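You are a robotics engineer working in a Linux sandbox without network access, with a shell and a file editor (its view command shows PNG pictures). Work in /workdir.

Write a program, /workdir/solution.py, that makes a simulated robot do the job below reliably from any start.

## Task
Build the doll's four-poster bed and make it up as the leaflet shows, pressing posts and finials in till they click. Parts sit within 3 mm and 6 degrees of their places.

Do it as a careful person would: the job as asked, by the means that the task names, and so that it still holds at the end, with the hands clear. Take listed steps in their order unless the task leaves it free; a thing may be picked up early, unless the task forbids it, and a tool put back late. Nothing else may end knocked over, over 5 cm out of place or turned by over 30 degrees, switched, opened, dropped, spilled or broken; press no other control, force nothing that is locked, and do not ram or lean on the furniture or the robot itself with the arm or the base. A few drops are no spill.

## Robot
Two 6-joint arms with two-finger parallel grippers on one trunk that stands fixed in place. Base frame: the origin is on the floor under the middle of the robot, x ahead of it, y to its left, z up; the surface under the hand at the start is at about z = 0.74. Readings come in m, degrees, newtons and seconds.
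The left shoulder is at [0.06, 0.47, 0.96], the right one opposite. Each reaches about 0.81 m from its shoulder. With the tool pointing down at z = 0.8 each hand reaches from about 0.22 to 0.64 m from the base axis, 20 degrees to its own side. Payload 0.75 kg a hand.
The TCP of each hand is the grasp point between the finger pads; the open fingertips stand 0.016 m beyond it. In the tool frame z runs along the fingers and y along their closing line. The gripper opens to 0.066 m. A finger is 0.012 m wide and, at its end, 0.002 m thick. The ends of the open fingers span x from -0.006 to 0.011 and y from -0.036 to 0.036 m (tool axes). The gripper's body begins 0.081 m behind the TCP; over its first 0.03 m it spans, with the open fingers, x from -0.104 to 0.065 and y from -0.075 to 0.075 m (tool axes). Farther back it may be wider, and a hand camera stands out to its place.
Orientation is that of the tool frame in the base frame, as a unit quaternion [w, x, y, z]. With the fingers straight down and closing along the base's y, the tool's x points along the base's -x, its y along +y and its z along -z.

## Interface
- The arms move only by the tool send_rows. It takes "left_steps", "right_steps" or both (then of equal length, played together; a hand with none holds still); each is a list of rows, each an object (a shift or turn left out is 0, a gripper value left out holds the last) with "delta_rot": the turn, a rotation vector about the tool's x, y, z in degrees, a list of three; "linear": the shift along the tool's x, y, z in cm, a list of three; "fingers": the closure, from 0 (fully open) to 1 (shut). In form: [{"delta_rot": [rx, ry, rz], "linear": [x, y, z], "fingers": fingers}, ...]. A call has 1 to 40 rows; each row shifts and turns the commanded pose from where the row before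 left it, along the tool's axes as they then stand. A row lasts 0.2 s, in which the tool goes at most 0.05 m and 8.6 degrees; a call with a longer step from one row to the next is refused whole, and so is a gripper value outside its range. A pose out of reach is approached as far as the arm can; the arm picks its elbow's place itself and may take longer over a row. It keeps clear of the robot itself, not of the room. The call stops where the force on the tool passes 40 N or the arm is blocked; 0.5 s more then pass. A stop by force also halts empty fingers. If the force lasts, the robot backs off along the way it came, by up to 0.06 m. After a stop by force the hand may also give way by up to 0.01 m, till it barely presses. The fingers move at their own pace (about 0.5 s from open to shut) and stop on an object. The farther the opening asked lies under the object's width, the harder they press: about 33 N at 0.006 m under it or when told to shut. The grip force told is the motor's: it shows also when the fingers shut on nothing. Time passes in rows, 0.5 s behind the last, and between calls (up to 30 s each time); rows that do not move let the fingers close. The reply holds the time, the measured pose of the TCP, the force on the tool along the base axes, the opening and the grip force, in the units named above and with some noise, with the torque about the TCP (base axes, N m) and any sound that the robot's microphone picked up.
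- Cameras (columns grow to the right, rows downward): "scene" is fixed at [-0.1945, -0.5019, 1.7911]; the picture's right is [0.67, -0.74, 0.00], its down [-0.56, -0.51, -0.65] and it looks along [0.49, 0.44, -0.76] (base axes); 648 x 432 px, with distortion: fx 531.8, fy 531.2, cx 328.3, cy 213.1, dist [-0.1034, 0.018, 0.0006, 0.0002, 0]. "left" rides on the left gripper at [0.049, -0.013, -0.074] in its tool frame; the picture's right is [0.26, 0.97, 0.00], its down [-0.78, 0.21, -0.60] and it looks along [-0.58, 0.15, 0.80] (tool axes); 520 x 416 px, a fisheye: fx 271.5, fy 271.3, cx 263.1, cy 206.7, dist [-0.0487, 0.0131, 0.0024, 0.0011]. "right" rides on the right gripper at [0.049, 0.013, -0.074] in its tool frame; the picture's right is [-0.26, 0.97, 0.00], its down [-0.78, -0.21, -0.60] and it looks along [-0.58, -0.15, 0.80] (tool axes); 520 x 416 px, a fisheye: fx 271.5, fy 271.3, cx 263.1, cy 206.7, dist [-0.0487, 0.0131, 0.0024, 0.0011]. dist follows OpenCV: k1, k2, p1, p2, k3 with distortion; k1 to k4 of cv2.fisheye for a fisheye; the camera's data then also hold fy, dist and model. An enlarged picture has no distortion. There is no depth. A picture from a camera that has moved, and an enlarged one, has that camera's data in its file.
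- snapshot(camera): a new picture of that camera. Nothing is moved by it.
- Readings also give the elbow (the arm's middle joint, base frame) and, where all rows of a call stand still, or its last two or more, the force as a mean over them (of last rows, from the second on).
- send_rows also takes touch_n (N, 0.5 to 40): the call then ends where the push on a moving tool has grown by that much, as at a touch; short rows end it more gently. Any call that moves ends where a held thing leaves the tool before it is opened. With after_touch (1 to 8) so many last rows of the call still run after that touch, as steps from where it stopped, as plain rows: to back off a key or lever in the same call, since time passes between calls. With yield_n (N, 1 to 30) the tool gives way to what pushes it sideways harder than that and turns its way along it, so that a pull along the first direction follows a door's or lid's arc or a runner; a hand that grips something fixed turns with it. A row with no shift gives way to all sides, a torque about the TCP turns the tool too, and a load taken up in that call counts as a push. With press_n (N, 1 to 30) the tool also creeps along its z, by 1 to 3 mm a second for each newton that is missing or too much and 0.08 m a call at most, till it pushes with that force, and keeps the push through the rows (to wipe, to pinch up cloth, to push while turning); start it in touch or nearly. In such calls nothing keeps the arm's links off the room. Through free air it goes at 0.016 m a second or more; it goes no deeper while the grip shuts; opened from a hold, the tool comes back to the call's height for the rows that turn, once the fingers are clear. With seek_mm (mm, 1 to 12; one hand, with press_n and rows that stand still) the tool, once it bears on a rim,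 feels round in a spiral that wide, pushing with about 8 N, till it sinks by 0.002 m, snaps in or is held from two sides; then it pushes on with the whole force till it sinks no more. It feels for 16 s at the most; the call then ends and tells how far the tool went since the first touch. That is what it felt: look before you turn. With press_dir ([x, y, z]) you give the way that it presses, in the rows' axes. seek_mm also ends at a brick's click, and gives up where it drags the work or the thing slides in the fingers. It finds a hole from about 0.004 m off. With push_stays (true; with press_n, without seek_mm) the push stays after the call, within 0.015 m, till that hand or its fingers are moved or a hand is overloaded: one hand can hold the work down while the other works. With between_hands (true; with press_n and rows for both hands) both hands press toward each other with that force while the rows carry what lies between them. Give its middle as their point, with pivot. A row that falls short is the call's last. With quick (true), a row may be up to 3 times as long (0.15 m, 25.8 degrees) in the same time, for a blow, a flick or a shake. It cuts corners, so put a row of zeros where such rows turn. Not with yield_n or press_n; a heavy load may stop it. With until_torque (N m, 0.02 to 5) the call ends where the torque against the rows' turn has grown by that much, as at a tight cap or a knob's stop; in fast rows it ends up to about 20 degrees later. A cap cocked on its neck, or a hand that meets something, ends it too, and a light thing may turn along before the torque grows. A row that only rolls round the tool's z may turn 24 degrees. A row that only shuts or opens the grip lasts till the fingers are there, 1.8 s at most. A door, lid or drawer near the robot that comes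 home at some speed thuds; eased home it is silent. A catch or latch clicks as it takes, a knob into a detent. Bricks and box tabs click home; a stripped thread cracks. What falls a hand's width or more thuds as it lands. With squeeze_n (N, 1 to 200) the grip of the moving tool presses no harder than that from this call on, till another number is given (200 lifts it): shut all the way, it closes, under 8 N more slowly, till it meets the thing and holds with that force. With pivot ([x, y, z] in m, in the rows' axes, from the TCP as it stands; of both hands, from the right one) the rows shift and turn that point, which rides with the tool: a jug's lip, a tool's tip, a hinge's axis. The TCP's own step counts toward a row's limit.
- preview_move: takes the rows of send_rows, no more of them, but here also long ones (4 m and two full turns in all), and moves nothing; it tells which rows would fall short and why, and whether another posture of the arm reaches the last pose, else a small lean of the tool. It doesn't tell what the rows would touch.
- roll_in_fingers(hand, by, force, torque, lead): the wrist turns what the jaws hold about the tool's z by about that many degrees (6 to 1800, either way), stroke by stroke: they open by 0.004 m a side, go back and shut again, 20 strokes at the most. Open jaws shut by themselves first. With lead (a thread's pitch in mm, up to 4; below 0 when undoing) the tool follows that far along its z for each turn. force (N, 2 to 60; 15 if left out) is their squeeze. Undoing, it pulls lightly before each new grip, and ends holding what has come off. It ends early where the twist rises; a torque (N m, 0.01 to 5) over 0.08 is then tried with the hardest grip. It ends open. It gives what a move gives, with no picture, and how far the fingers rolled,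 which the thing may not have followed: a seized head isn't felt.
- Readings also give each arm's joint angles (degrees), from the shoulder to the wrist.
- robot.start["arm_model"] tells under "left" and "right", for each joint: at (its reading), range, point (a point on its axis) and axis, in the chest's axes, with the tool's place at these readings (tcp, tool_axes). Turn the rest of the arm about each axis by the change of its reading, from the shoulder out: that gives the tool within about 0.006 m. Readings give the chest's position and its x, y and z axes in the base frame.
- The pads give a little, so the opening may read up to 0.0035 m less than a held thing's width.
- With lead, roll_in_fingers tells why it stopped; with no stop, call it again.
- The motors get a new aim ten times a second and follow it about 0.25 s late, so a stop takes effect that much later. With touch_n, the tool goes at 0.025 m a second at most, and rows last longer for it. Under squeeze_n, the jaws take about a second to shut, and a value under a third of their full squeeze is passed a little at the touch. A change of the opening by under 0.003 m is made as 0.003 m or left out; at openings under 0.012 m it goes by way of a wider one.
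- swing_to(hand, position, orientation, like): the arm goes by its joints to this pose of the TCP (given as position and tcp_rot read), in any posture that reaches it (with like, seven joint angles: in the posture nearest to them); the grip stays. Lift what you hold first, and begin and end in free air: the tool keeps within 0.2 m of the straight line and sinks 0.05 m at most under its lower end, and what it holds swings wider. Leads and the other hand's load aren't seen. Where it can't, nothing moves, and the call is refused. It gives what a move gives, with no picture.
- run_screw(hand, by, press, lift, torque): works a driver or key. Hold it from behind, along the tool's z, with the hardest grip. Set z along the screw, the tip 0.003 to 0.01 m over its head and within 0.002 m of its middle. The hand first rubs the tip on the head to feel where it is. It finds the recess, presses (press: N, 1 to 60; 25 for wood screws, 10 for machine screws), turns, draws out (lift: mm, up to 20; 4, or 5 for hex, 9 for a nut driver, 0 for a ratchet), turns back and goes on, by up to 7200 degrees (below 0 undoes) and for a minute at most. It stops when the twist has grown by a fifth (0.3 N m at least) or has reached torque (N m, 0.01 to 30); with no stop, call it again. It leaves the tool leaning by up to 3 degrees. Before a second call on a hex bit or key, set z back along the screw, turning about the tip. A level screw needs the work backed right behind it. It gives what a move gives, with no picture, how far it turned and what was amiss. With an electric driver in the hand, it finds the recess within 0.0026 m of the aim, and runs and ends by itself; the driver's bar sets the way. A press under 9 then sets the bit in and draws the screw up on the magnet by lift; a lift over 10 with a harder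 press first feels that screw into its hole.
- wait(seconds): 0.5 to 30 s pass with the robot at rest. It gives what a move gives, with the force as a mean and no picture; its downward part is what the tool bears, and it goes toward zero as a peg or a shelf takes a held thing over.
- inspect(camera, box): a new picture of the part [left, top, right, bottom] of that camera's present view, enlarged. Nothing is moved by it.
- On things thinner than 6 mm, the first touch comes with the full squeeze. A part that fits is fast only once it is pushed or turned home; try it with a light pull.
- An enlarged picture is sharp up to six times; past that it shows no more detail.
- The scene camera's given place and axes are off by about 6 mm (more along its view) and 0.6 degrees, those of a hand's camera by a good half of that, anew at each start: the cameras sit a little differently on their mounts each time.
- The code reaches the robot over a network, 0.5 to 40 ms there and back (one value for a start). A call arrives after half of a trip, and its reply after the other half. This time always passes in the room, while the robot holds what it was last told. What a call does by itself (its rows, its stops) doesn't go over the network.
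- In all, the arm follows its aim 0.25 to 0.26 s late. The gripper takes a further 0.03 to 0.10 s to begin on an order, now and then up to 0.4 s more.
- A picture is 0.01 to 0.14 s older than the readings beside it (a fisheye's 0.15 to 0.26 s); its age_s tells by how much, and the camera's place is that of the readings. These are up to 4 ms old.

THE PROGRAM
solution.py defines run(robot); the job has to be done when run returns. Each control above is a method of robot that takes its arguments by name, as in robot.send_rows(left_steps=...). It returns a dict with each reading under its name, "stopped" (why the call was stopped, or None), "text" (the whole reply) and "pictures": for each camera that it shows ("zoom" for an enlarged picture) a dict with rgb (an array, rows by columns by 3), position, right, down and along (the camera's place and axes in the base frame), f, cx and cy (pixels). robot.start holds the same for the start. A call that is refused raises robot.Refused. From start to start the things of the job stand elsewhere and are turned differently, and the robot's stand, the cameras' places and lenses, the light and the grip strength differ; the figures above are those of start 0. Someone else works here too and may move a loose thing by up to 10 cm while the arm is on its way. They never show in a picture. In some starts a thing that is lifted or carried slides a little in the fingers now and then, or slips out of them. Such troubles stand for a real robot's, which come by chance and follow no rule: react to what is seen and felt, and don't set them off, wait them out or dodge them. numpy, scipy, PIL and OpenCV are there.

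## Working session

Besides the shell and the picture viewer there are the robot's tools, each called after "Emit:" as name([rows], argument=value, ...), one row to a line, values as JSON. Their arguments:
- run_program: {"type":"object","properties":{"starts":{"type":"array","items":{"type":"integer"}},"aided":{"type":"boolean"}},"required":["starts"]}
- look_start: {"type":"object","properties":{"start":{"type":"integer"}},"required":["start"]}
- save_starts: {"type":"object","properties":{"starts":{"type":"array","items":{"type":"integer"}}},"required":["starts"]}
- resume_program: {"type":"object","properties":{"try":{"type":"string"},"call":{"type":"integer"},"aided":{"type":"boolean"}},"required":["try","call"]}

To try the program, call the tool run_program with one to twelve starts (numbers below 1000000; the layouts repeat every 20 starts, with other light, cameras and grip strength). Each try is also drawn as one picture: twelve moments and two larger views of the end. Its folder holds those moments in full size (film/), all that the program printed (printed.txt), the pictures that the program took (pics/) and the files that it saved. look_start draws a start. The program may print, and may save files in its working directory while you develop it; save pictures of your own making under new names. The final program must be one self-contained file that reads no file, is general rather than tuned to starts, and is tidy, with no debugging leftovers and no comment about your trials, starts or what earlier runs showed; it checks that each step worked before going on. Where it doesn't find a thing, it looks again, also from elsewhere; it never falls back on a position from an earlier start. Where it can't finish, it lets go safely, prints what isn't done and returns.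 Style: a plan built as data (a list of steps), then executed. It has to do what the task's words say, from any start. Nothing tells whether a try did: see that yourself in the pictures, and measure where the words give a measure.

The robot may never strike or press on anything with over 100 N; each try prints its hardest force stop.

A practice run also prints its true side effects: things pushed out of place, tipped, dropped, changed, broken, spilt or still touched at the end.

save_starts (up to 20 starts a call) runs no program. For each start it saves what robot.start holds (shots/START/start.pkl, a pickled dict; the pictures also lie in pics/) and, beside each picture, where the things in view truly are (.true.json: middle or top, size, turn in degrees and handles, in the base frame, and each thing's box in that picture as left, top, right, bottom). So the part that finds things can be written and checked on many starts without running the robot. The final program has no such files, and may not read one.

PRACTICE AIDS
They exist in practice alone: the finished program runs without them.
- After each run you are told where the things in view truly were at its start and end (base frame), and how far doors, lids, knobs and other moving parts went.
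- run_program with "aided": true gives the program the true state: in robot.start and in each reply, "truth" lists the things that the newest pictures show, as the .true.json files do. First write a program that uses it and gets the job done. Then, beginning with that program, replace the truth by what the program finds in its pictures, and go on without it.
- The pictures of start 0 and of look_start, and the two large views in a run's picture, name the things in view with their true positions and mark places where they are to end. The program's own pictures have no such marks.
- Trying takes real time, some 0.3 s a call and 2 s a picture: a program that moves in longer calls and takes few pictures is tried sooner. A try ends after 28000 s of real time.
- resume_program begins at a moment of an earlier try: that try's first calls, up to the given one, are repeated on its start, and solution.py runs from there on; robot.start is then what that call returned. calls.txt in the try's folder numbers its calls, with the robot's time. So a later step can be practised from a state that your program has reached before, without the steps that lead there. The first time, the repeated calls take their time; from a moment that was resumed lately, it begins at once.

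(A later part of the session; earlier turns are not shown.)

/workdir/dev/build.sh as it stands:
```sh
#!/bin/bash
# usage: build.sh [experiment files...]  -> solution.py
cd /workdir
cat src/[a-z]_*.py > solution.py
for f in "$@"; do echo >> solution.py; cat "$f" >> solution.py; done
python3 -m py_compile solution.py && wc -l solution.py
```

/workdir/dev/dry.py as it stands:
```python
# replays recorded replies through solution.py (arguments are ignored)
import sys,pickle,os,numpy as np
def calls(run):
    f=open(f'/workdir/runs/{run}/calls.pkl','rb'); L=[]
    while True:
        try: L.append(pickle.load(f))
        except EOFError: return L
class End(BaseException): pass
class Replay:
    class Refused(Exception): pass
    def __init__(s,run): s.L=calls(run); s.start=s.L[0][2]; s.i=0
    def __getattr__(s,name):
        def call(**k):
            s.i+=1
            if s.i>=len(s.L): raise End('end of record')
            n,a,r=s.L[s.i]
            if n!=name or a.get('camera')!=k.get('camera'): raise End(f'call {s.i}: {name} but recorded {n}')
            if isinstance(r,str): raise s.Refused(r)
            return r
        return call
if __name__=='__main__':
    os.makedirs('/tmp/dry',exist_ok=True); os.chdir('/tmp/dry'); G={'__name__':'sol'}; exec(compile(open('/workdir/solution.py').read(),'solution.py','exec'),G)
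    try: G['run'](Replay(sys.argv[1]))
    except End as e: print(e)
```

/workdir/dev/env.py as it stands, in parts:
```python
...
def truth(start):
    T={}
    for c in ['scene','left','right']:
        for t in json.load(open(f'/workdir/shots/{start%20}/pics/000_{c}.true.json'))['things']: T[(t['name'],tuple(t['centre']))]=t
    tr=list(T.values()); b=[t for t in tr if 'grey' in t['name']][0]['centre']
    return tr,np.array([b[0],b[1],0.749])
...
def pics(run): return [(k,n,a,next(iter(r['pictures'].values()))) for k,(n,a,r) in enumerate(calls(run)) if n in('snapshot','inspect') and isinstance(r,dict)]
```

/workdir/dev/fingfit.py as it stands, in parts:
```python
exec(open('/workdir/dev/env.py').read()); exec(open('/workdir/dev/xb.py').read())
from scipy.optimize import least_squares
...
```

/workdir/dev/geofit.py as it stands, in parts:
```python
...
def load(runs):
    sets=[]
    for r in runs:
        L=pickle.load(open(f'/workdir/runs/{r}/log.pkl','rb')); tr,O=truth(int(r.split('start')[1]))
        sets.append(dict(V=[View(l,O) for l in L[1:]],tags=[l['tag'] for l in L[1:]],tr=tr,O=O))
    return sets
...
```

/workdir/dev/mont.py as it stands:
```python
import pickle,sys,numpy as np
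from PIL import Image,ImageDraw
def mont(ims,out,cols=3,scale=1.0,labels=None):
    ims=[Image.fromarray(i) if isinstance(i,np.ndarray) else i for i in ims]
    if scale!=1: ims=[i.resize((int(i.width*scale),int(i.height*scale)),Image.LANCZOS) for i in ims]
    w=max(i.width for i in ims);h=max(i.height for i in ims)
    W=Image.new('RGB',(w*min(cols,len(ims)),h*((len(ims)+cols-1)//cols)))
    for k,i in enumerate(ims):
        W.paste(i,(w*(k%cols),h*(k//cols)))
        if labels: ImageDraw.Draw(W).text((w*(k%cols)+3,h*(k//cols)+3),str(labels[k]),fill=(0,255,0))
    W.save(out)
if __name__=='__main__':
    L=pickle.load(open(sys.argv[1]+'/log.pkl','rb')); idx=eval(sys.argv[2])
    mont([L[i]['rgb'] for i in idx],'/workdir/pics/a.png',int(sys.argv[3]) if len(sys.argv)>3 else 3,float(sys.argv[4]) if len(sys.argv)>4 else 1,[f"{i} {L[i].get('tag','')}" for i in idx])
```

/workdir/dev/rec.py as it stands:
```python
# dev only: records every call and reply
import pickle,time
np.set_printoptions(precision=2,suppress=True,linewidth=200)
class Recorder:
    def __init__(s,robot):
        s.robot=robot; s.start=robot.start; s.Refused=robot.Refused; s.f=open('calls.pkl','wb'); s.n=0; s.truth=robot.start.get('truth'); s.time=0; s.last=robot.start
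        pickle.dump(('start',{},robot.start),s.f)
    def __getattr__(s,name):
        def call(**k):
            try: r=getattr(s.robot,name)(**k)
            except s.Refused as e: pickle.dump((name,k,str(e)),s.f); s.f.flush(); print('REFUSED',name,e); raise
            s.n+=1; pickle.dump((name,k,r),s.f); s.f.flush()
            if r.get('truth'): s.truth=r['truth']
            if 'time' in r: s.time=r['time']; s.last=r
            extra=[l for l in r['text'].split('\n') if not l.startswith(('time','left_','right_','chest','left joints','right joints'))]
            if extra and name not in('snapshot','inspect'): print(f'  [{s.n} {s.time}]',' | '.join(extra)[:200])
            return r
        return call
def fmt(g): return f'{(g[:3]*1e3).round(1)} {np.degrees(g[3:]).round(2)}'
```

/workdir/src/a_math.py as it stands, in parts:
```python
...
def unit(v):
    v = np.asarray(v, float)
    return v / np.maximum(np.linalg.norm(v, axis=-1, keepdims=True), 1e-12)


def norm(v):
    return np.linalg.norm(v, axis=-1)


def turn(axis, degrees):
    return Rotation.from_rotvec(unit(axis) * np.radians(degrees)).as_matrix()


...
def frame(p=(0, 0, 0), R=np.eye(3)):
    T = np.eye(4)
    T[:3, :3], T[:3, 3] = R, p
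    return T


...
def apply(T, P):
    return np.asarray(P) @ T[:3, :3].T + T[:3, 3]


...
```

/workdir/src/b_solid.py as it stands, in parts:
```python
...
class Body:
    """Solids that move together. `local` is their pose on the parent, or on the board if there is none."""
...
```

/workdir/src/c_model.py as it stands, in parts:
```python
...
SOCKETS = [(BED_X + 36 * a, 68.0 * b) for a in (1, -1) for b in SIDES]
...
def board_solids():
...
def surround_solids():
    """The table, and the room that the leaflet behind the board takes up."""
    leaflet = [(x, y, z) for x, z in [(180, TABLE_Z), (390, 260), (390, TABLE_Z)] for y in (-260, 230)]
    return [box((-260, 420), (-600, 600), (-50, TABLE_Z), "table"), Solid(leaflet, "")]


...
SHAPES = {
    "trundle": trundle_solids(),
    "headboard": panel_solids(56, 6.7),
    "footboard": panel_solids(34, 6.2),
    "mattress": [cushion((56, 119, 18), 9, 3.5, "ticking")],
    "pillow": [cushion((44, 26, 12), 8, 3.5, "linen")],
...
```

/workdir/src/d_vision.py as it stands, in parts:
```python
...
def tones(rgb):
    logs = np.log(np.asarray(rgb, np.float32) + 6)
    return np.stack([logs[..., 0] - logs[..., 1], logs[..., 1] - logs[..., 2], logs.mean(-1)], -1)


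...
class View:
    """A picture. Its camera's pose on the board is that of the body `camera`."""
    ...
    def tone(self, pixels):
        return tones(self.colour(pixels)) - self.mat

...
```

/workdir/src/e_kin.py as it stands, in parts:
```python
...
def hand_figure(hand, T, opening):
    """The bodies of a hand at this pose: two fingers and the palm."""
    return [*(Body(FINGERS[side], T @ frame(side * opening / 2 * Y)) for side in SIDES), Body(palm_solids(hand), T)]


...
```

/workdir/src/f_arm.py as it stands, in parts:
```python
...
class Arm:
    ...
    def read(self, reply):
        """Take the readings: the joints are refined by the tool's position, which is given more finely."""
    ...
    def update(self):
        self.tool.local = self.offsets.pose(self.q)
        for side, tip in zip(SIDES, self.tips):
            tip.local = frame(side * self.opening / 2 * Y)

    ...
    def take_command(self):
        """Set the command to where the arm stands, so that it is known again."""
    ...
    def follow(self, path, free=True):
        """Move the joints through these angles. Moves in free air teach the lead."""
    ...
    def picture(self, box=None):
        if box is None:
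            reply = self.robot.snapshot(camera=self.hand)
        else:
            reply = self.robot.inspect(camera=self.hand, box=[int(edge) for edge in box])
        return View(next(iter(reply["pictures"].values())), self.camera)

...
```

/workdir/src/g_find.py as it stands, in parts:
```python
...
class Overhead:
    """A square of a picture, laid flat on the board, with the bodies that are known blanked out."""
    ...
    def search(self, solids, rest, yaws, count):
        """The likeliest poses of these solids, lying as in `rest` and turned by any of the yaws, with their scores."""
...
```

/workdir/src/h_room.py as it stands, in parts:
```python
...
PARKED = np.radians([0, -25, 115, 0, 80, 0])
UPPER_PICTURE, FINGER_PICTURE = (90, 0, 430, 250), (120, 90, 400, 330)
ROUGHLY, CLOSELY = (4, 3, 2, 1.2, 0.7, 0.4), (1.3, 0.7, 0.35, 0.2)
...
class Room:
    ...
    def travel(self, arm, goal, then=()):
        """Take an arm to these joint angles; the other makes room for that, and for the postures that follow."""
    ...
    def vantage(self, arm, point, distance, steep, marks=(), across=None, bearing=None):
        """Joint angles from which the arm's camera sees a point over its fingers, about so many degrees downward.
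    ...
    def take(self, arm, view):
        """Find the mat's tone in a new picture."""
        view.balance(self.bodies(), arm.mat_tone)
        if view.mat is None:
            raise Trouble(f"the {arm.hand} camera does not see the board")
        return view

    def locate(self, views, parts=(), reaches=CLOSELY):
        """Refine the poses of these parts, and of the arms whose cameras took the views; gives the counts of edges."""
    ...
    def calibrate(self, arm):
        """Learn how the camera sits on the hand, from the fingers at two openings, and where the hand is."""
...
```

View /workdir/pics/a.png

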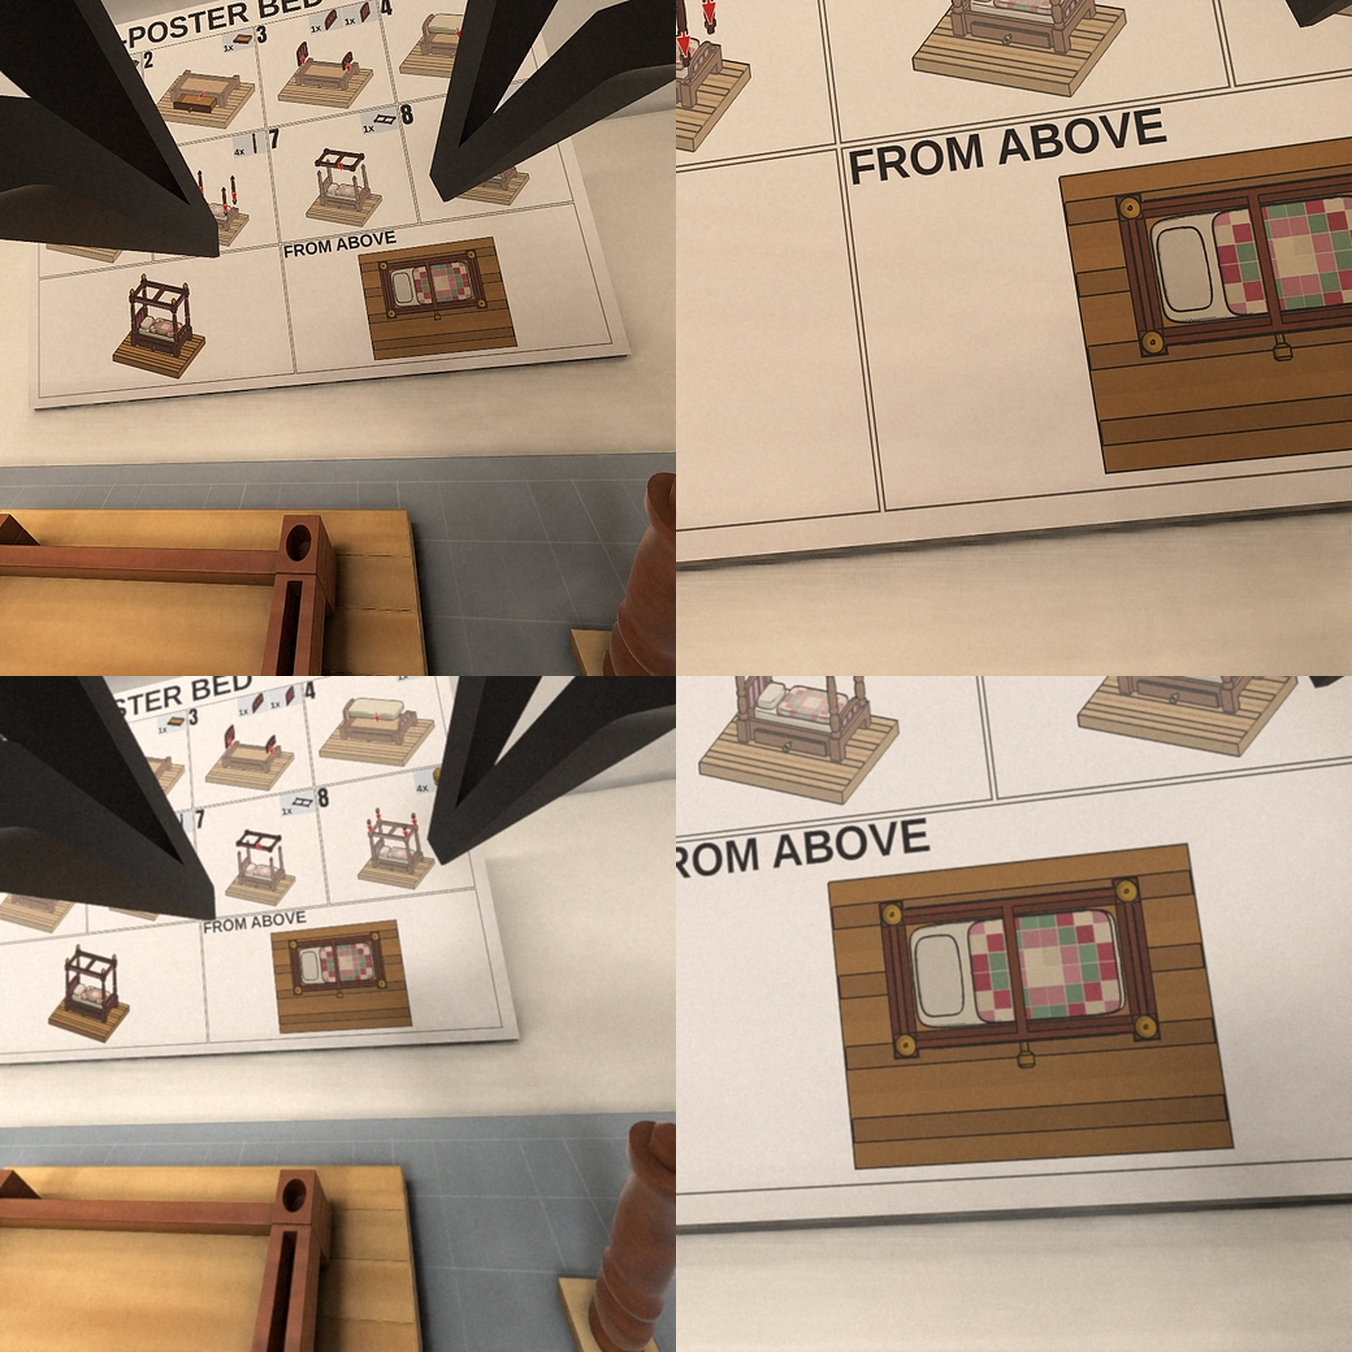

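```bash
cd /workdir; cat > dev/a1.py <<'E'
exec(open('/workdir/dev/env.py').read())
im=np.ascontiguousarray(pics('020_start35')[-1][3]['rgb'][::-1,::-1])
t=tones(im); m=(t[...,1]>0.3)|(t[...,2]<4.2); m[:115]=0; m[385:]=0; m[:160,:205]&=(t[...,1]>0.3)[:160,:205]
m=ndimage.binary_opening(ndimage.binary_fill_holes(ndimage.binary_closing(m,iterations=1)),iterations=3); l,n=ndimage.label(m); m=l==l[300,250]
c=cv2.findContours(m.astype(np.uint8),cv2.RETR_EXTERNAL,cv2.CHAIN_APPROX_NONE)[0][0][:,0].astype(float)
C0=(np.array([[828,881],[1188,843],[1234,1148],[855,1168]])-676)/1.3; L=[]
for a,b in zip(C0,np.roll(C0,-1,0)):
    d=unit(b-a); n=np.array([-d[1],d[0]]); s=(c-a)@d; p=c[(abs((c-a)@n)<4)&(s>10)&(s<norm(b-a)-10)]; v=cv2.fitLine(p.astype(np.float32),cv2.DIST_HUBER,0,.01,.01).ravel(); L.append(np.cross([*v[2:],1],[*(v[2:]+v[:2]),1]))
C=np.array([np.cross(L[i-1],L[i]) for i in range(4)]); C=C[:,:2]/C[:,2:]; print(C)
k=6; dst=np.array([[0,0],[210,0],[210,158],[0,158]])*k
W=cv2.warpPerspective(im,cv2.getPerspectiveTransform(C.astype(np.float32),dst.astype(np.float32)),(210*k,158*k),flags=cv2.INTER_CUBIC)
for y in range(-100,101,10): u=int((105-y)*k); cv2.line(W,(u,0),(u,12),(0,255,0)); cv2.putText(W,str(y),(u-12,26),0,.4,(0,255,0))
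for x in range(-20,131,10): v=int((133-x)*k); cv2.line(W,(0,v),(12,v),(0,255,0)); cv2.putText(W,str(x),(14,v+4),0,.4,(0,255,0))
for x,y in SOCKETS: cv2.drawMarker(W,(int((105-y)*k),int((133-x)*k)),(0,255,0),0,14)
cv2.imwrite('pics/a.png',W[:760,:,::-1])
g=W.mean(2); row=g[(133-80)*k:(133-70)*k].mean(0); 
from scipy.signal import find_peaks
print('y',(105-find_peaks(-row,prominence=12)[0]/k).round(1))
for y in(42,0): col=g[:,(105-y-2)*k:(105-y+2)*k].mean(1); print('x',y,(133-find_peaks(-col,prominence=8)[0]/k).round(1))
E
python3 dev/a1.py
```

```text
[[117.4243 158.941 ]
 [391.7469 129.5487]
 [427.8506 362.0078]
 [138.3082 377.706 ]]
y [ 75.5  71.   66.3  61.7  57.3  31.3  24.7  12.7   2.5  -2.5 -28.2 -38.7 -57.  -66.3 -70.8 -75.3]
x 42 [129.2 119.2 113.8 109.3 103.8  97.3  53.2  45.   40.8  36.3  27.8   1.  -11.7]
x 0 [119.2 113.8  36.3  30.8  28.7  23.8  22.2   1.2 -11.5]
```

View /workdir/pics/a.png

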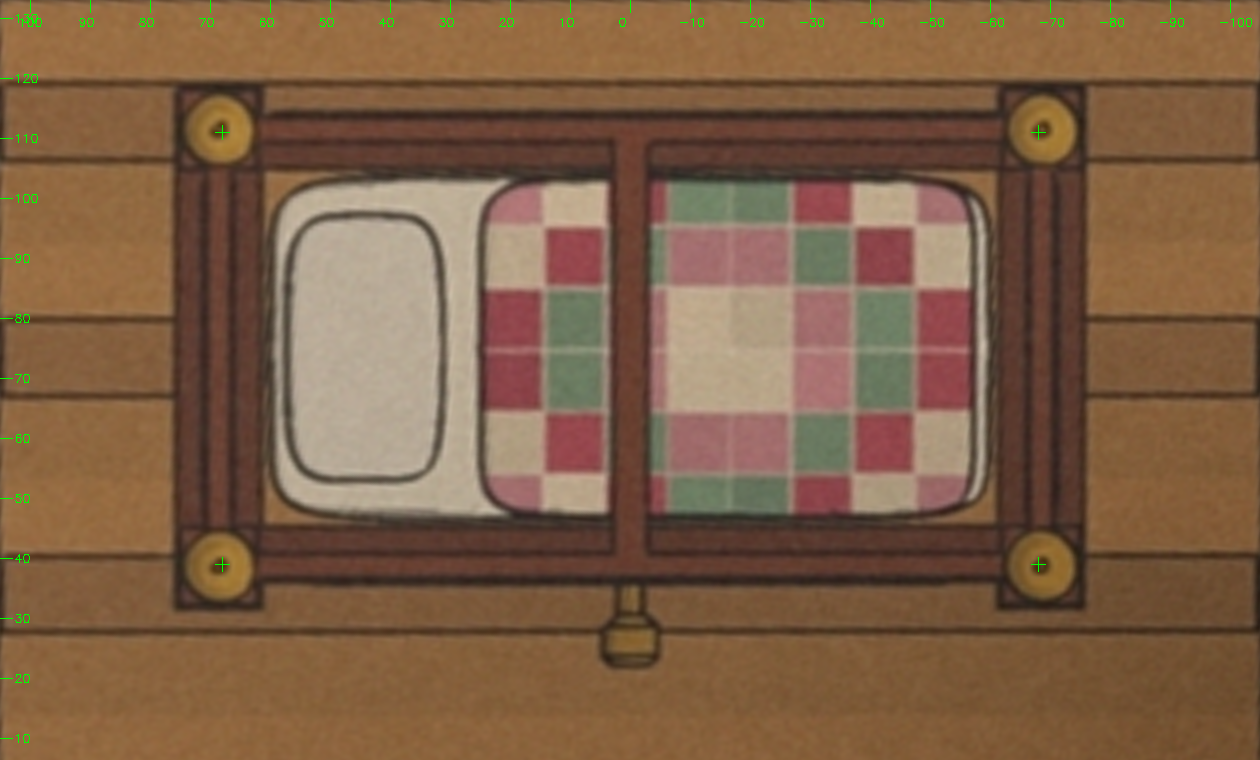

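```bash
cd /workdir
sed -i 's/for y in (-260, 230)/for y in (-270, 270)/' src/c_model.py
cat > dev/xs.py <<'E'
# survey data: saves still views + hands for offline work
def run(robot):
    robot=Recorder(robot); R=Room(robot); S=[]
    for a in R.arms: a.offsets.base=frame([-.5,0,-.75]); a.update(); a.take_command(); a.follow([PARKED])
    for a in R.arms:
        R.calibrate(a)
        for x,y in [(.09,.1),(-.1,.1),(-.1,.33),(.09,.33)]:
            R.travel(a,R.vantage(a,np.array([x,y*a.side,0]),.3,75)); T=a.pose
            V=[R.take(a,a.picture()),R.take(a,a.picture(UPPER_PICTURE))]
            c=R.locate(V,reaches=ROUGHLY[1:]); print(c[R.board],end='')
            v=V[1]; S.append(dict(centre=np.array([x,y*a.side,0]),hand=a.hand,T=a.pose,cam=a.camera.pose,rgb=v.rgb.astype(np.float16),f=v.f,c=v.c,mat=v.mat))
        R.travel(a,PARKED)
    pickle.dump(S,open('survey.pkl','wb'))
E
dev/build.sh dev/rec.py dev/xs.py; for r in 020_start4 020_start35; do python3 dev/dry.py $r; cp /tmp/dry/survey.pkl runs/$r/; done
```

```text
1147 solution.py
(1332, 1482)(1168, 1364)(598, 657)(552, 593)(1311, 1576)(1019, 1195)(701, 808)(624, 828)(1363, 1431)(1261, 1515)(589, 661)(613, 643)(1559, 1824)(1245, 1455)(716, 869)(591, 853)
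```

Emit:
run_program(starts=[0,21,10,13,34,16], aided=true)

```text
start 0: the program ran to its end; ended at 63 s after 44 calls; force stops 0; side effects: none; picture: runs/021_start0/film.png
truly, at the start (base frame, m): linen trundle middle [0.392, 0.094, 0.758], turned 71.0 degrees; headboard middle [0.39, 0.255, 0.777], turned -90.0 degrees; footboard middle [0.39, -0.115, 0.766], turned -90.0 degrees; striped mattress middle [0.555, 0.458, 0.758], turned -99.0 degrees; patchwork quilt middle [0.657, 0.339, 0.753], turned 158.0 degrees; bed pillow middle [0.427, 0.258, 0.755], turned -12.0 degrees; canopy frame middle [0.487, -0.133, 0.757], turned -105.0 degrees; bed post middle [0.595, -0.095, 0.808], turned -90.0 degrees; bed post middle [0.595, -0.153, 0.808], turned -90.0 degrees; bed post middle [0.595, -0.211, 0.808], turned -90.0 degrees; bed post middle [0.595, -0.269, 0.808], turned -90.0 degrees; brass finial middle [0.332, 0.304, 0.748], turned -167.0 degrees; brass finial middle [0.466, 0.418, 0.755], turned -20.0 degrees; brass finial middle [0.456, -0.02, 0.755], turned 33.0 degrees; brass finial middle [0.31, -0.235, 0.746], turned 125.0 degrees; grey project board middle [0.5, 0.07, 0.751], turned -90.0 degrees
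truly, at the end (base frame, m): linen trundle middle [0.392, 0.094, 0.758], turned 71.0 degrees; headboard middle [0.39, 0.255, 0.777], turned -90.0 degrees; footboard middle [0.39, -0.115, 0.766], turned -90.0 degrees; striped mattress middle [0.555, 0.458, 0.758], turned -99.0 degrees; patchwork quilt middle [0.657, 0.339, 0.753], turned 158.0 degrees; bed pillow middle [0.427, 0.258, 0.755], turned -12.0 degrees; canopy frame middle [0.487, -0.133, 0.757], turned -105.0 degrees; bed post middle [0.595, -0.095, 0.808], turned -90.0 degrees; bed post middle [0.595, -0.153, 0.808], turned -90.0 degrees; bed post middle [0.595, -0.211, 0.808], turned -90.0 degrees; bed post middle [0.595, -0.269, 0.808], turned -90.0 degrees; brass finial middle [0.332, 0.304, 0.748], turned -167.0 degrees; brass finial middle [0.466, 0.418, 0.755], turned -20.0 degrees; brass finial middle [0.456, -0.02, 0.755], turned 33.0 degrees; brass finial middle [0.31, -0.235, 0.746], turned 125.0 degrees
(1268, 1400)(1392, 1661)(560, 673)(495, 585)(1375, 1711)(839, 1058)(720, 859)(547, 850)

start 21: the program ran to its end; ended at 62 s after 44 calls; force stops 0; side effects: none; picture: runs/021_start21/film.png
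truly, at the start (base frame, m): linen trundle middle [0.334, 0.065, 0.758], turned 4.0 degrees; headboard middle [0.34, 0.205, 0.777], turned -90.0 degrees; footboard middle [0.34, -0.165, 0.766], turned -90.0 degrees; striped mattress middle [0.449, 0.213, 0.758], turned -5.0 degrees; patchwork quilt middle [0.573, 0.326, 0.753], turned -23.0 degrees; bed pillow middle [0.283, 0.302, 0.753], turned -65.0 degrees; canopy frame middle [0.44, -0.21, 0.757], turned -90.0 degrees; bed post middle [0.545, -0.145, 0.808], turned -90.0 degrees; bed post middle [0.545, -0.203, 0.808], turned -90.0 degrees; bed post middle [0.545, -0.261, 0.808], turned -90.0 degrees; bed post middle [0.545, -0.319, 0.808], turned -90.0 degrees; brass finial middle [0.56, 0.161, 0.755], turned 71.0 degrees; brass finial middle [0.278, 0.154, 0.746], turned 175.0 degrees; brass finial middle [0.367, -0.296, 0.755], turned 178.0 degrees; brass finial middle [0.363, -0.258, 0.755], turned -26.0 degrees; grey project board middle [0.45, 0.02, 0.751], turned -90.0 degrees
truly, at the end (base frame, m): linen trundle middle [0.334, 0.065, 0.758], turned 4.0 degrees; headboard middle [0.34, 0.205, 0.777], turned -90.0 degrees; footboard middle [0.34, -0.165, 0.766], turned -90.0 degrees; striped mattress middle [0.449, 0.213, 0.758], turned -5.0 degrees; patchwork quilt middle [0.573, 0.326, 0.753], turned -23.0 degrees; bed pillow middle [0.283, 0.302, 0.753], turned -65.0 degrees; canopy frame middle [0.44, -0.21, 0.757], turned -90.0 degrees; bed post middle [0.545, -0.145, 0.808], turned -90.0 degrees; bed post middle [0.545, -0.203, 0.808], turned -90.0 degrees; bed post middle [0.545, -0.261, 0.808], turned -90.0 degrees; bed post middle [0.545, -0.319, 0.808], turned -90.0 degrees; brass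 finial middle [0.56, 0.161, 0.755], turned 71.0 degrees; brass finial middle [0.278, 0.154, 0.746], turned 175.0 degrees; brass finial middle [0.367, -0.296, 0.755], turned 178.0 degrees; brass finial middle [0.363, -0.258, 0.755], turned -26.0 degrees
(1500, 1557)(1062, 1227)(713, 836)(472, 503)(1256, 1586)(1185, 1383)(975, 1126)(497, 719)

start 10: the program ran to its end; ended at 62 s after 44 calls; force stops 0; side effects: none; picture: runs/021_start10/film.png
truly, at the start (base frame, m): linen trundle middle [0.406, -0.102, 0.758], turned 180.0 degrees; headboard middle [0.39, 0.155, 0.777], turned -90.0 degrees; footboard middle [0.39, -0.215, 0.766], turned -90.0 degrees; striped mattress middle [0.395, 0.014, 0.758], turned 30.0 degrees; patchwork quilt middle [0.457, 0.26, 0.753], turned 92.0 degrees; bed pillow middle [0.333, 0.18, 0.753], turned 112.0 degrees; canopy frame middle [0.463, -0.352, 0.757], turned -85.0 degrees; bed post middle [0.595, -0.195, 0.808], turned -90.0 degrees; bed post middle [0.595, -0.253, 0.808], turned -90.0 degrees; bed post middle [0.595, -0.311, 0.808], turned -90.0 degrees; bed post middle [0.595, -0.369, 0.808], turned -90.0 degrees; brass finial middle [0.352, 0.223, 0.755], turned 31.0 degrees; brass finial middle [0.394, 0.094, 0.755], turned -45.0 degrees; brass finial middle [0.597, -0.156, 0.755], turned -158.0 degrees; brass finial middle [0.328, -0.433, 0.746], turned 85.0 degrees; grey project board middle [0.5, -0.03, 0.751], turned -90.0 degrees
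truly, at the end (base frame, m): linen trundle middle [0.406, -0.102, 0.758], turned 180.0 degrees; headboard middle [0.39, 0.155, 0.777], turned -90.0 degrees; footboard middle [0.39, -0.215, 0.766], turned -90.0 degrees; striped mattress middle [0.395, 0.014, 0.758], turned 30.0 degrees; patchwork quilt middle [0.457, 0.26, 0.753], turned 92.0 degrees; canopy frame middle [0.463, -0.352, 0.757], turned -85.0 degrees; bed post middle [0.595, -0.195, 0.808], turned -90.0 degrees; bed post middle [0.595, -0.253, 0.808], turned -90.0 degrees; bed post middle [0.595, -0.311, 0.808], turned -90.0 degrees; bed post middle [0.595, -0.369, 0.808], turned -90.0 degrees; brass finial middle [0.352, 0.223, 0.755], turned 31.0 degrees; brass finial middle [0.394, 0.094, 0.755], turned -45.0 degrees; brass finial middle [0.597, -0.156, 0.755], turned -158.0 degrees; brass finial middle [0.328, -0.433, 0.746], turned 85.0 degrees
(1238, 1447)(903, 1070)(650, 761)(513, 564)(1277, 1549)(1299, 1550)(578, 747)(474, 833)

start 13: the program ran to its end; ended at 64 s after 44 calls; force stops 0; side effects: none; picture: runs/021_start13/film.png
truly, at the start (base frame, m): linen trundle middle [0.461, -0.057, 0.758], turned -80.0 degrees; headboard middle [0.44, 0.105, 0.777], turned -90.0 degrees; footboard middle [0.44, -0.265, 0.766], turned -90.0 degrees; striped mattress middle [0.52, 0.125, 0.758], turned -90.0 degrees; patchwork quilt middle [0.642, 0.293, 0.753], turned -116.0 degrees; bed pillow middle [0.517, 0.247, 0.755], turned 80.0 degrees; canopy frame middle [0.54, -0.31, 0.757], turned -90.0 degrees; bed post middle [0.645, -0.245, 0.808], turned -90.0 degrees; bed post middle [0.645, -0.303, 0.808], turned -90.0 degrees; bed post middle [0.645, -0.361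, 0.808], turned -90.0 degrees; bed post middle [0.645, -0.419, 0.808], turned -90.0 degrees; brass finial middle [0.578, 0.269, 0.755], turned 38.0 degrees; brass finial middle [0.587, 0.182, 0.755], turned -89.0 degrees; brass finial middle [0.46, -0.135, 0.755], turned -7.0 degrees; brass finial middle [0.476, -0.403, 0.755], turned 38.0 degrees; grey project board middle [0.55, -0.08, 0.751], turned -90.0 degrees
truly, at the end (base frame, m): linen trundle middle [0.461, -0.057, 0.758], turned -80.0 degrees; headboard middle [0.44, 0.105, 0.777], turned -90.0 degrees; footboard middle [0.44, -0.265, 0.766], turned -90.0 degrees; striped mattress middle [0.52, 0.125, 0.758], turned -90.0 degrees; patchwork quilt middle [0.642, 0.293, 0.753], turned -116.0 degrees; bed pillow middle [0.517, 0.247, 0.755], turned 80.0 degrees; canopy frame middle [0.54, -0.31, 0.757], turned -90.0 degrees; bed post middle [0.645, -0.245, 0.808], turned -90.0 degrees; bed post middle [0.645, -0.303, 0.808], turned -90.0 degrees; bed post middle [0.645, -0.361, 0.808], turned -90.0 degrees; bed post middle [0.645, -0.419, 0.808], turned -90.0 degrees; brass finial middle [0.578, 0.269, 0.755], turned 38.0 degrees; brass finial middle [0.587, 0.182, 0.755], turned -89.0 degrees; brass finial middle [0.46, -0.135, 0.755], turned -7.0 degrees; brass finial middle [0.476, -0.403, 0.755], turned 38.0 degrees
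(1254, 1467)(655, 883)(522, 657)(399, 495)(1282, 1572)(1347, 1498)(626, 706)(576, 804)

start 34: the program ran to its end; ended at 64 s after 44 calls; force stops 0; side effects: none; picture: runs/021_start34/film.png
truly, at the start (base frame, m): linen trundle middle [0.383, 0.022, 0.758], turned 150.0 degrees; headboard middle [0.39, 0.255, 0.777], turned -90.0 degrees; footboard middle [0.39, -0.115, 0.766], turned -90.0 degrees; striped mattress middle [0.498, 0.459, 0.758], turned -176.0 degrees; patchwork quilt middle [0.567, 0.328, 0.753], turned 26.0 degrees; bed pillow middle [0.596, 0.431, 0.755], turned -137.0 degrees; canopy frame middle [0.521, -0.333, 0.754], turned -94.0 degrees; bed post middle [0.595, -0.095, 0.808], turned -90.0 degrees; bed post middle [0.595, -0.153, 0.808], turned -90.0 degrees; bed post middle [0.595, -0.211, 0.808], turned -90.0 degrees; bed post middle [0.595, -0.269, 0.808], turned -90.0 degrees; brass finial middle [0.413, 0.319, 0.755], turned 72.0 degrees; brass finial middle [0.42, 0.248, 0.755], turned -107.0 degrees; brass finial middle [0.643, -0.174, 0.755], turned 123.0 degrees; brass finial middle [0.355, -0.229, 0.755], turned -109.0 degrees; grey project board middle [0.5, 0.07, 0.751], turned -90.0 degrees
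truly, at the end (base frame, m): linen trundle middle [0.383, 0.022, 0.758], turned 150.0 degrees; headboard middle [0.39, 0.255, 0.777], turned -90.0 degrees; footboard middle [0.39, -0.115, 0.766], turned -90.0 degrees; striped mattress middle [0.498, 0.459, 0.758], turned -176.0 degrees; patchwork quilt middle [0.567, 0.328, 0.753], turned 26.0 degrees; bed pillow middle [0.596, 0.431, 0.755], turned -137.0 degrees; canopy frame middle [0.521, -0.333, 0.754], turned -94.0 degrees; bed post middle [0.595, -0.095, 0.808], turned -90.0 degrees; bed post middle [0.595, -0.153, 0.808], turned -90.0 degrees; bed post middle [0.595, -0.211, 0.808], turned -90.0 degrees; bed post middle [0.595, -0.269, 0.808], turned -90.0 degrees; brass finial middle [0.413, 0.319, 0.755], turned 72.0 degrees; brass finial middle [0.42, 0.248, 0.755], turned -107.0 degrees; brass finial middle [0.643, -0.174, 0.755], turned 123.0 degrees; brass finial middle [0.355, -0.229, 0.755], turned -109.0 degrees
(1329, 1420)(1331, 1607)(580, 651)(547, 576)(1325, 1684)(844, 1038)(618, 796)(508, 830)

start 16: the program ran to its end; ended at 62 s after 44 calls; force stops 0; side effects: none; picture: runs/021_start16/film.png
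truly, at the start (base frame, m): linen trundle middle [0.317, 0.11, 0.758], turned -92.0 degrees; headboard middle [0.34, 0.205, 0.777], turned -90.0 degrees; footboard middle [0.34, -0.165, 0.766], turned -90.0 degrees; striped mattress middle [0.425, 0.323, 0.758], turned -145.0 degrees; patchwork quilt middle [0.51, 0.187, 0.753], turned -170.0 degrees; bed pillow middle [0.597, 0.326, 0.755], turned 105.0 degrees; canopy frame middle [0.455, -0.31, 0.757], turned 79.0 degrees; bed post middle [0.545, -0.145, 0.808], turned -90.0 degrees; bed post middle [0.545, -0.203, 0.808], turned -90.0 degrees; bed post middle [0.545, -0.261, 0.808], turned -90.0 degrees; bed post middle [0.545, -0.319, 0.808], turned -90.0 degrees; brass finial middle [0.286, 0.341, 0.75], turned -171.0 degrees; brass finial middle [0.579, 0.242, 0.755], turned 90.0 degrees; brass finial middle [0.408, -0.115, 0.755], turned 88.0 degrees; grey project board middle [0.45, 0.02, 0.751], turned -90.0 degrees; bed frame middle [0.504, 0.02, 0.774], turned -90.0 degrees
truly, at the end (base frame, m): linen trundle middle [0.317, 0.11, 0.758], turned -92.0 degrees; headboard middle [0.34, 0.205, 0.777], turned -90.0 degrees; footboard middle [0.34, -0.165, 0.766], turned -90.0 degrees; striped mattress middle [0.425, 0.323, 0.758], turned -145.0 degrees; patchwork quilt middle [0.51, 0.187, 0.753], turned -170.0 degrees; bed pillow middle [0.597, 0.326, 0.755], turned 105.0 degrees; canopy frame middle [0.455, -0.31, 0.757], turned 79.0 degrees; bed post middle [0.545, -0.145, 0.808], turned -90.0 degrees; bed post middle [0.545, -0.203, 0.808], turned -90.0 degrees; bed post middle [0.545, -0.261, 0.808], turned -90.0 degrees; bed post middle [0.545, -0.319, 0.808], turned -90.0 degrees; brass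 finial middle [0.286, 0.341, 0.75], turned -171.0 degrees; brass finial middle [0.579, 0.242, 0.755], turned 90.0 degrees; brass finial middle [0.408, -0.115, 0.755], turned 88.0 degrees; brass finial middle [0.592, -0.246, 0.755], turned -139.0 degrees
(1455, 1614)(994, 1263)(553, 654)(468, 511)(1226, 1591)(1464, 1911)(656, 876)(466, 759)
```

```bash
cd /workdir; cat >> dev/env.py <<'E'
KIND={'linen trundle':'trundle','striped mattress':'mattress','patchwork quilt':'quilt','bed pillow':'pillow','canopy frame':'canopy','brass finial':'finial','bed post':'post','headboard':'headboard','footboard':'footboard'}
LYING=frame([0,0,.0059],turn(Y,90))
def middle_of(kind): P=np.concatenate([s.points for s in SHAPES[kind]]); return (P.min(0)+P.max(0))/2
def survey(run):
    out=[]
    for d in pickle.load(open(f'/workdir/runs/{run}/survey.pkl','rb')):
        v=View(dict(rgb=d['rgb'],f=d['f'][0],fy=d['f'][1],cx=d['c'][0],cy=d['c'][1]),Body(local=d['cam'])); v.rgb=d['rgb'].astype(np.float32); v.mat=d['mat']
        out.append((v,d['centre'],hand_figure(d['hand'],d['T'],.066)))
    return out
E
cat > dev/a1.py <<'E'
exec(open('/workdir/dev/env.py').read())
base=[Body(board_solids()),Body(surround_solids())]
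RUNS=sorted(os.path.basename(os.path.dirname(f)) for f in glob.glob('runs/*/survey.pkl')); ims=[]; T0=time.time()
for run in RUNS:
    tr,O=truth(int(run.split('start')[1])); C={}
    for v,c,hand in survey(run):
        o=Overhead(v,base+hand,c,.18)
        if run in('020_start4',): ims+=[np.where(o.free[...,None],np.clip(np.exp(o.tone[...,2:]+o.tone[...,:1]*[.67,-.33,-.33]+o.tone[...,1:2]*[.33,.33,-.67])*120,0,255),0).astype(np.uint8),np.clip(norm(o.edges)*255,0,255).astype(np.uint8)]
        for kind,rest,yaws in(('trundle',np.eye(4),range(0,360,10)),('canopy',np.eye(4),range(0,180,6)),('mattress',np.eye(4),range(0,180,8)),('quilt',np.eye(4),range(0,180,10)),('pillow',np.eye(4),range(0,180,15)),('finial',LYING,range(0,360,30))):
            for s,T in o.search(SHAPES[kind],rest,yaws,5 if kind=='finial' else 2): C.setdefault(kind,[]).append((s,apply(T,middle_of(kind))))
    s=run[4:]
    for kind,L in C.items():
        P=[np.array(t['centre'])-O for t in tr if KIND.get(t['name'])==kind]
        good=[max([sc for sc,p in L if norm((p-x)[:2])<.014],default=0) for x in P]; bad=max([sc for sc,p in L if min(norm((p-x)[:2]) for x in P)>.02],default=0)
        s+=f" {kind[:3]} {min(good):.2f}/{bad:.2f}"
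    print(s)
print(time.time()-T0); mont(ims,'pics/a.png',8,.8)
E
python3 dev/a1.py
```

```text
start35 tru 2.19/1.02 can 1.84/1.02 mat 1.15/1.49 qui 1.36/1.27 pil 1.87/1.09 fin 1.30/1.39
start4 tru 2.15/1.14 can 1.54/0.86 mat 1.30/1.36 qui 1.12/1.27 pil 0.96/1.16 fin 1.69/1.41
start0 tru 2.31/1.28 can 1.68/1.03 mat 0.92/1.38 qui 1.12/1.21 pil 1.89/1.06 fin 1.50/1.47
start10 tru 2.35/1.20 can 2.04/1.00 mat 1.26/1.28 qui 1.60/1.21 pil 1.33/1.15 fin 1.92/1.41
start13 tru 2.01/1.09 can 1.57/0.86 mat 1.28/1.40 qui 1.29/1.30 pil 1.68/1.19 fin 2.11/1.42
start16 tru 2.04/1.01 can 2.11/1.04 mat 1.27/1.40 qui 1.56/1.34 pil 1.65/1.19 fin 1.25/1.94
start21 tru 1.96/1.14 can 1.87/1.05 mat 1.23/1.57 qui 1.34/1.33 pil 1.17/1.01 fin 1.80/1.37
start34 tru 2.25/1.10 can 1.68/0.97 mat 0.97/1.39 qui 1.46/1.25 pil 1.93/1.04 fin 1.82/1.43
220.8759937286377
```

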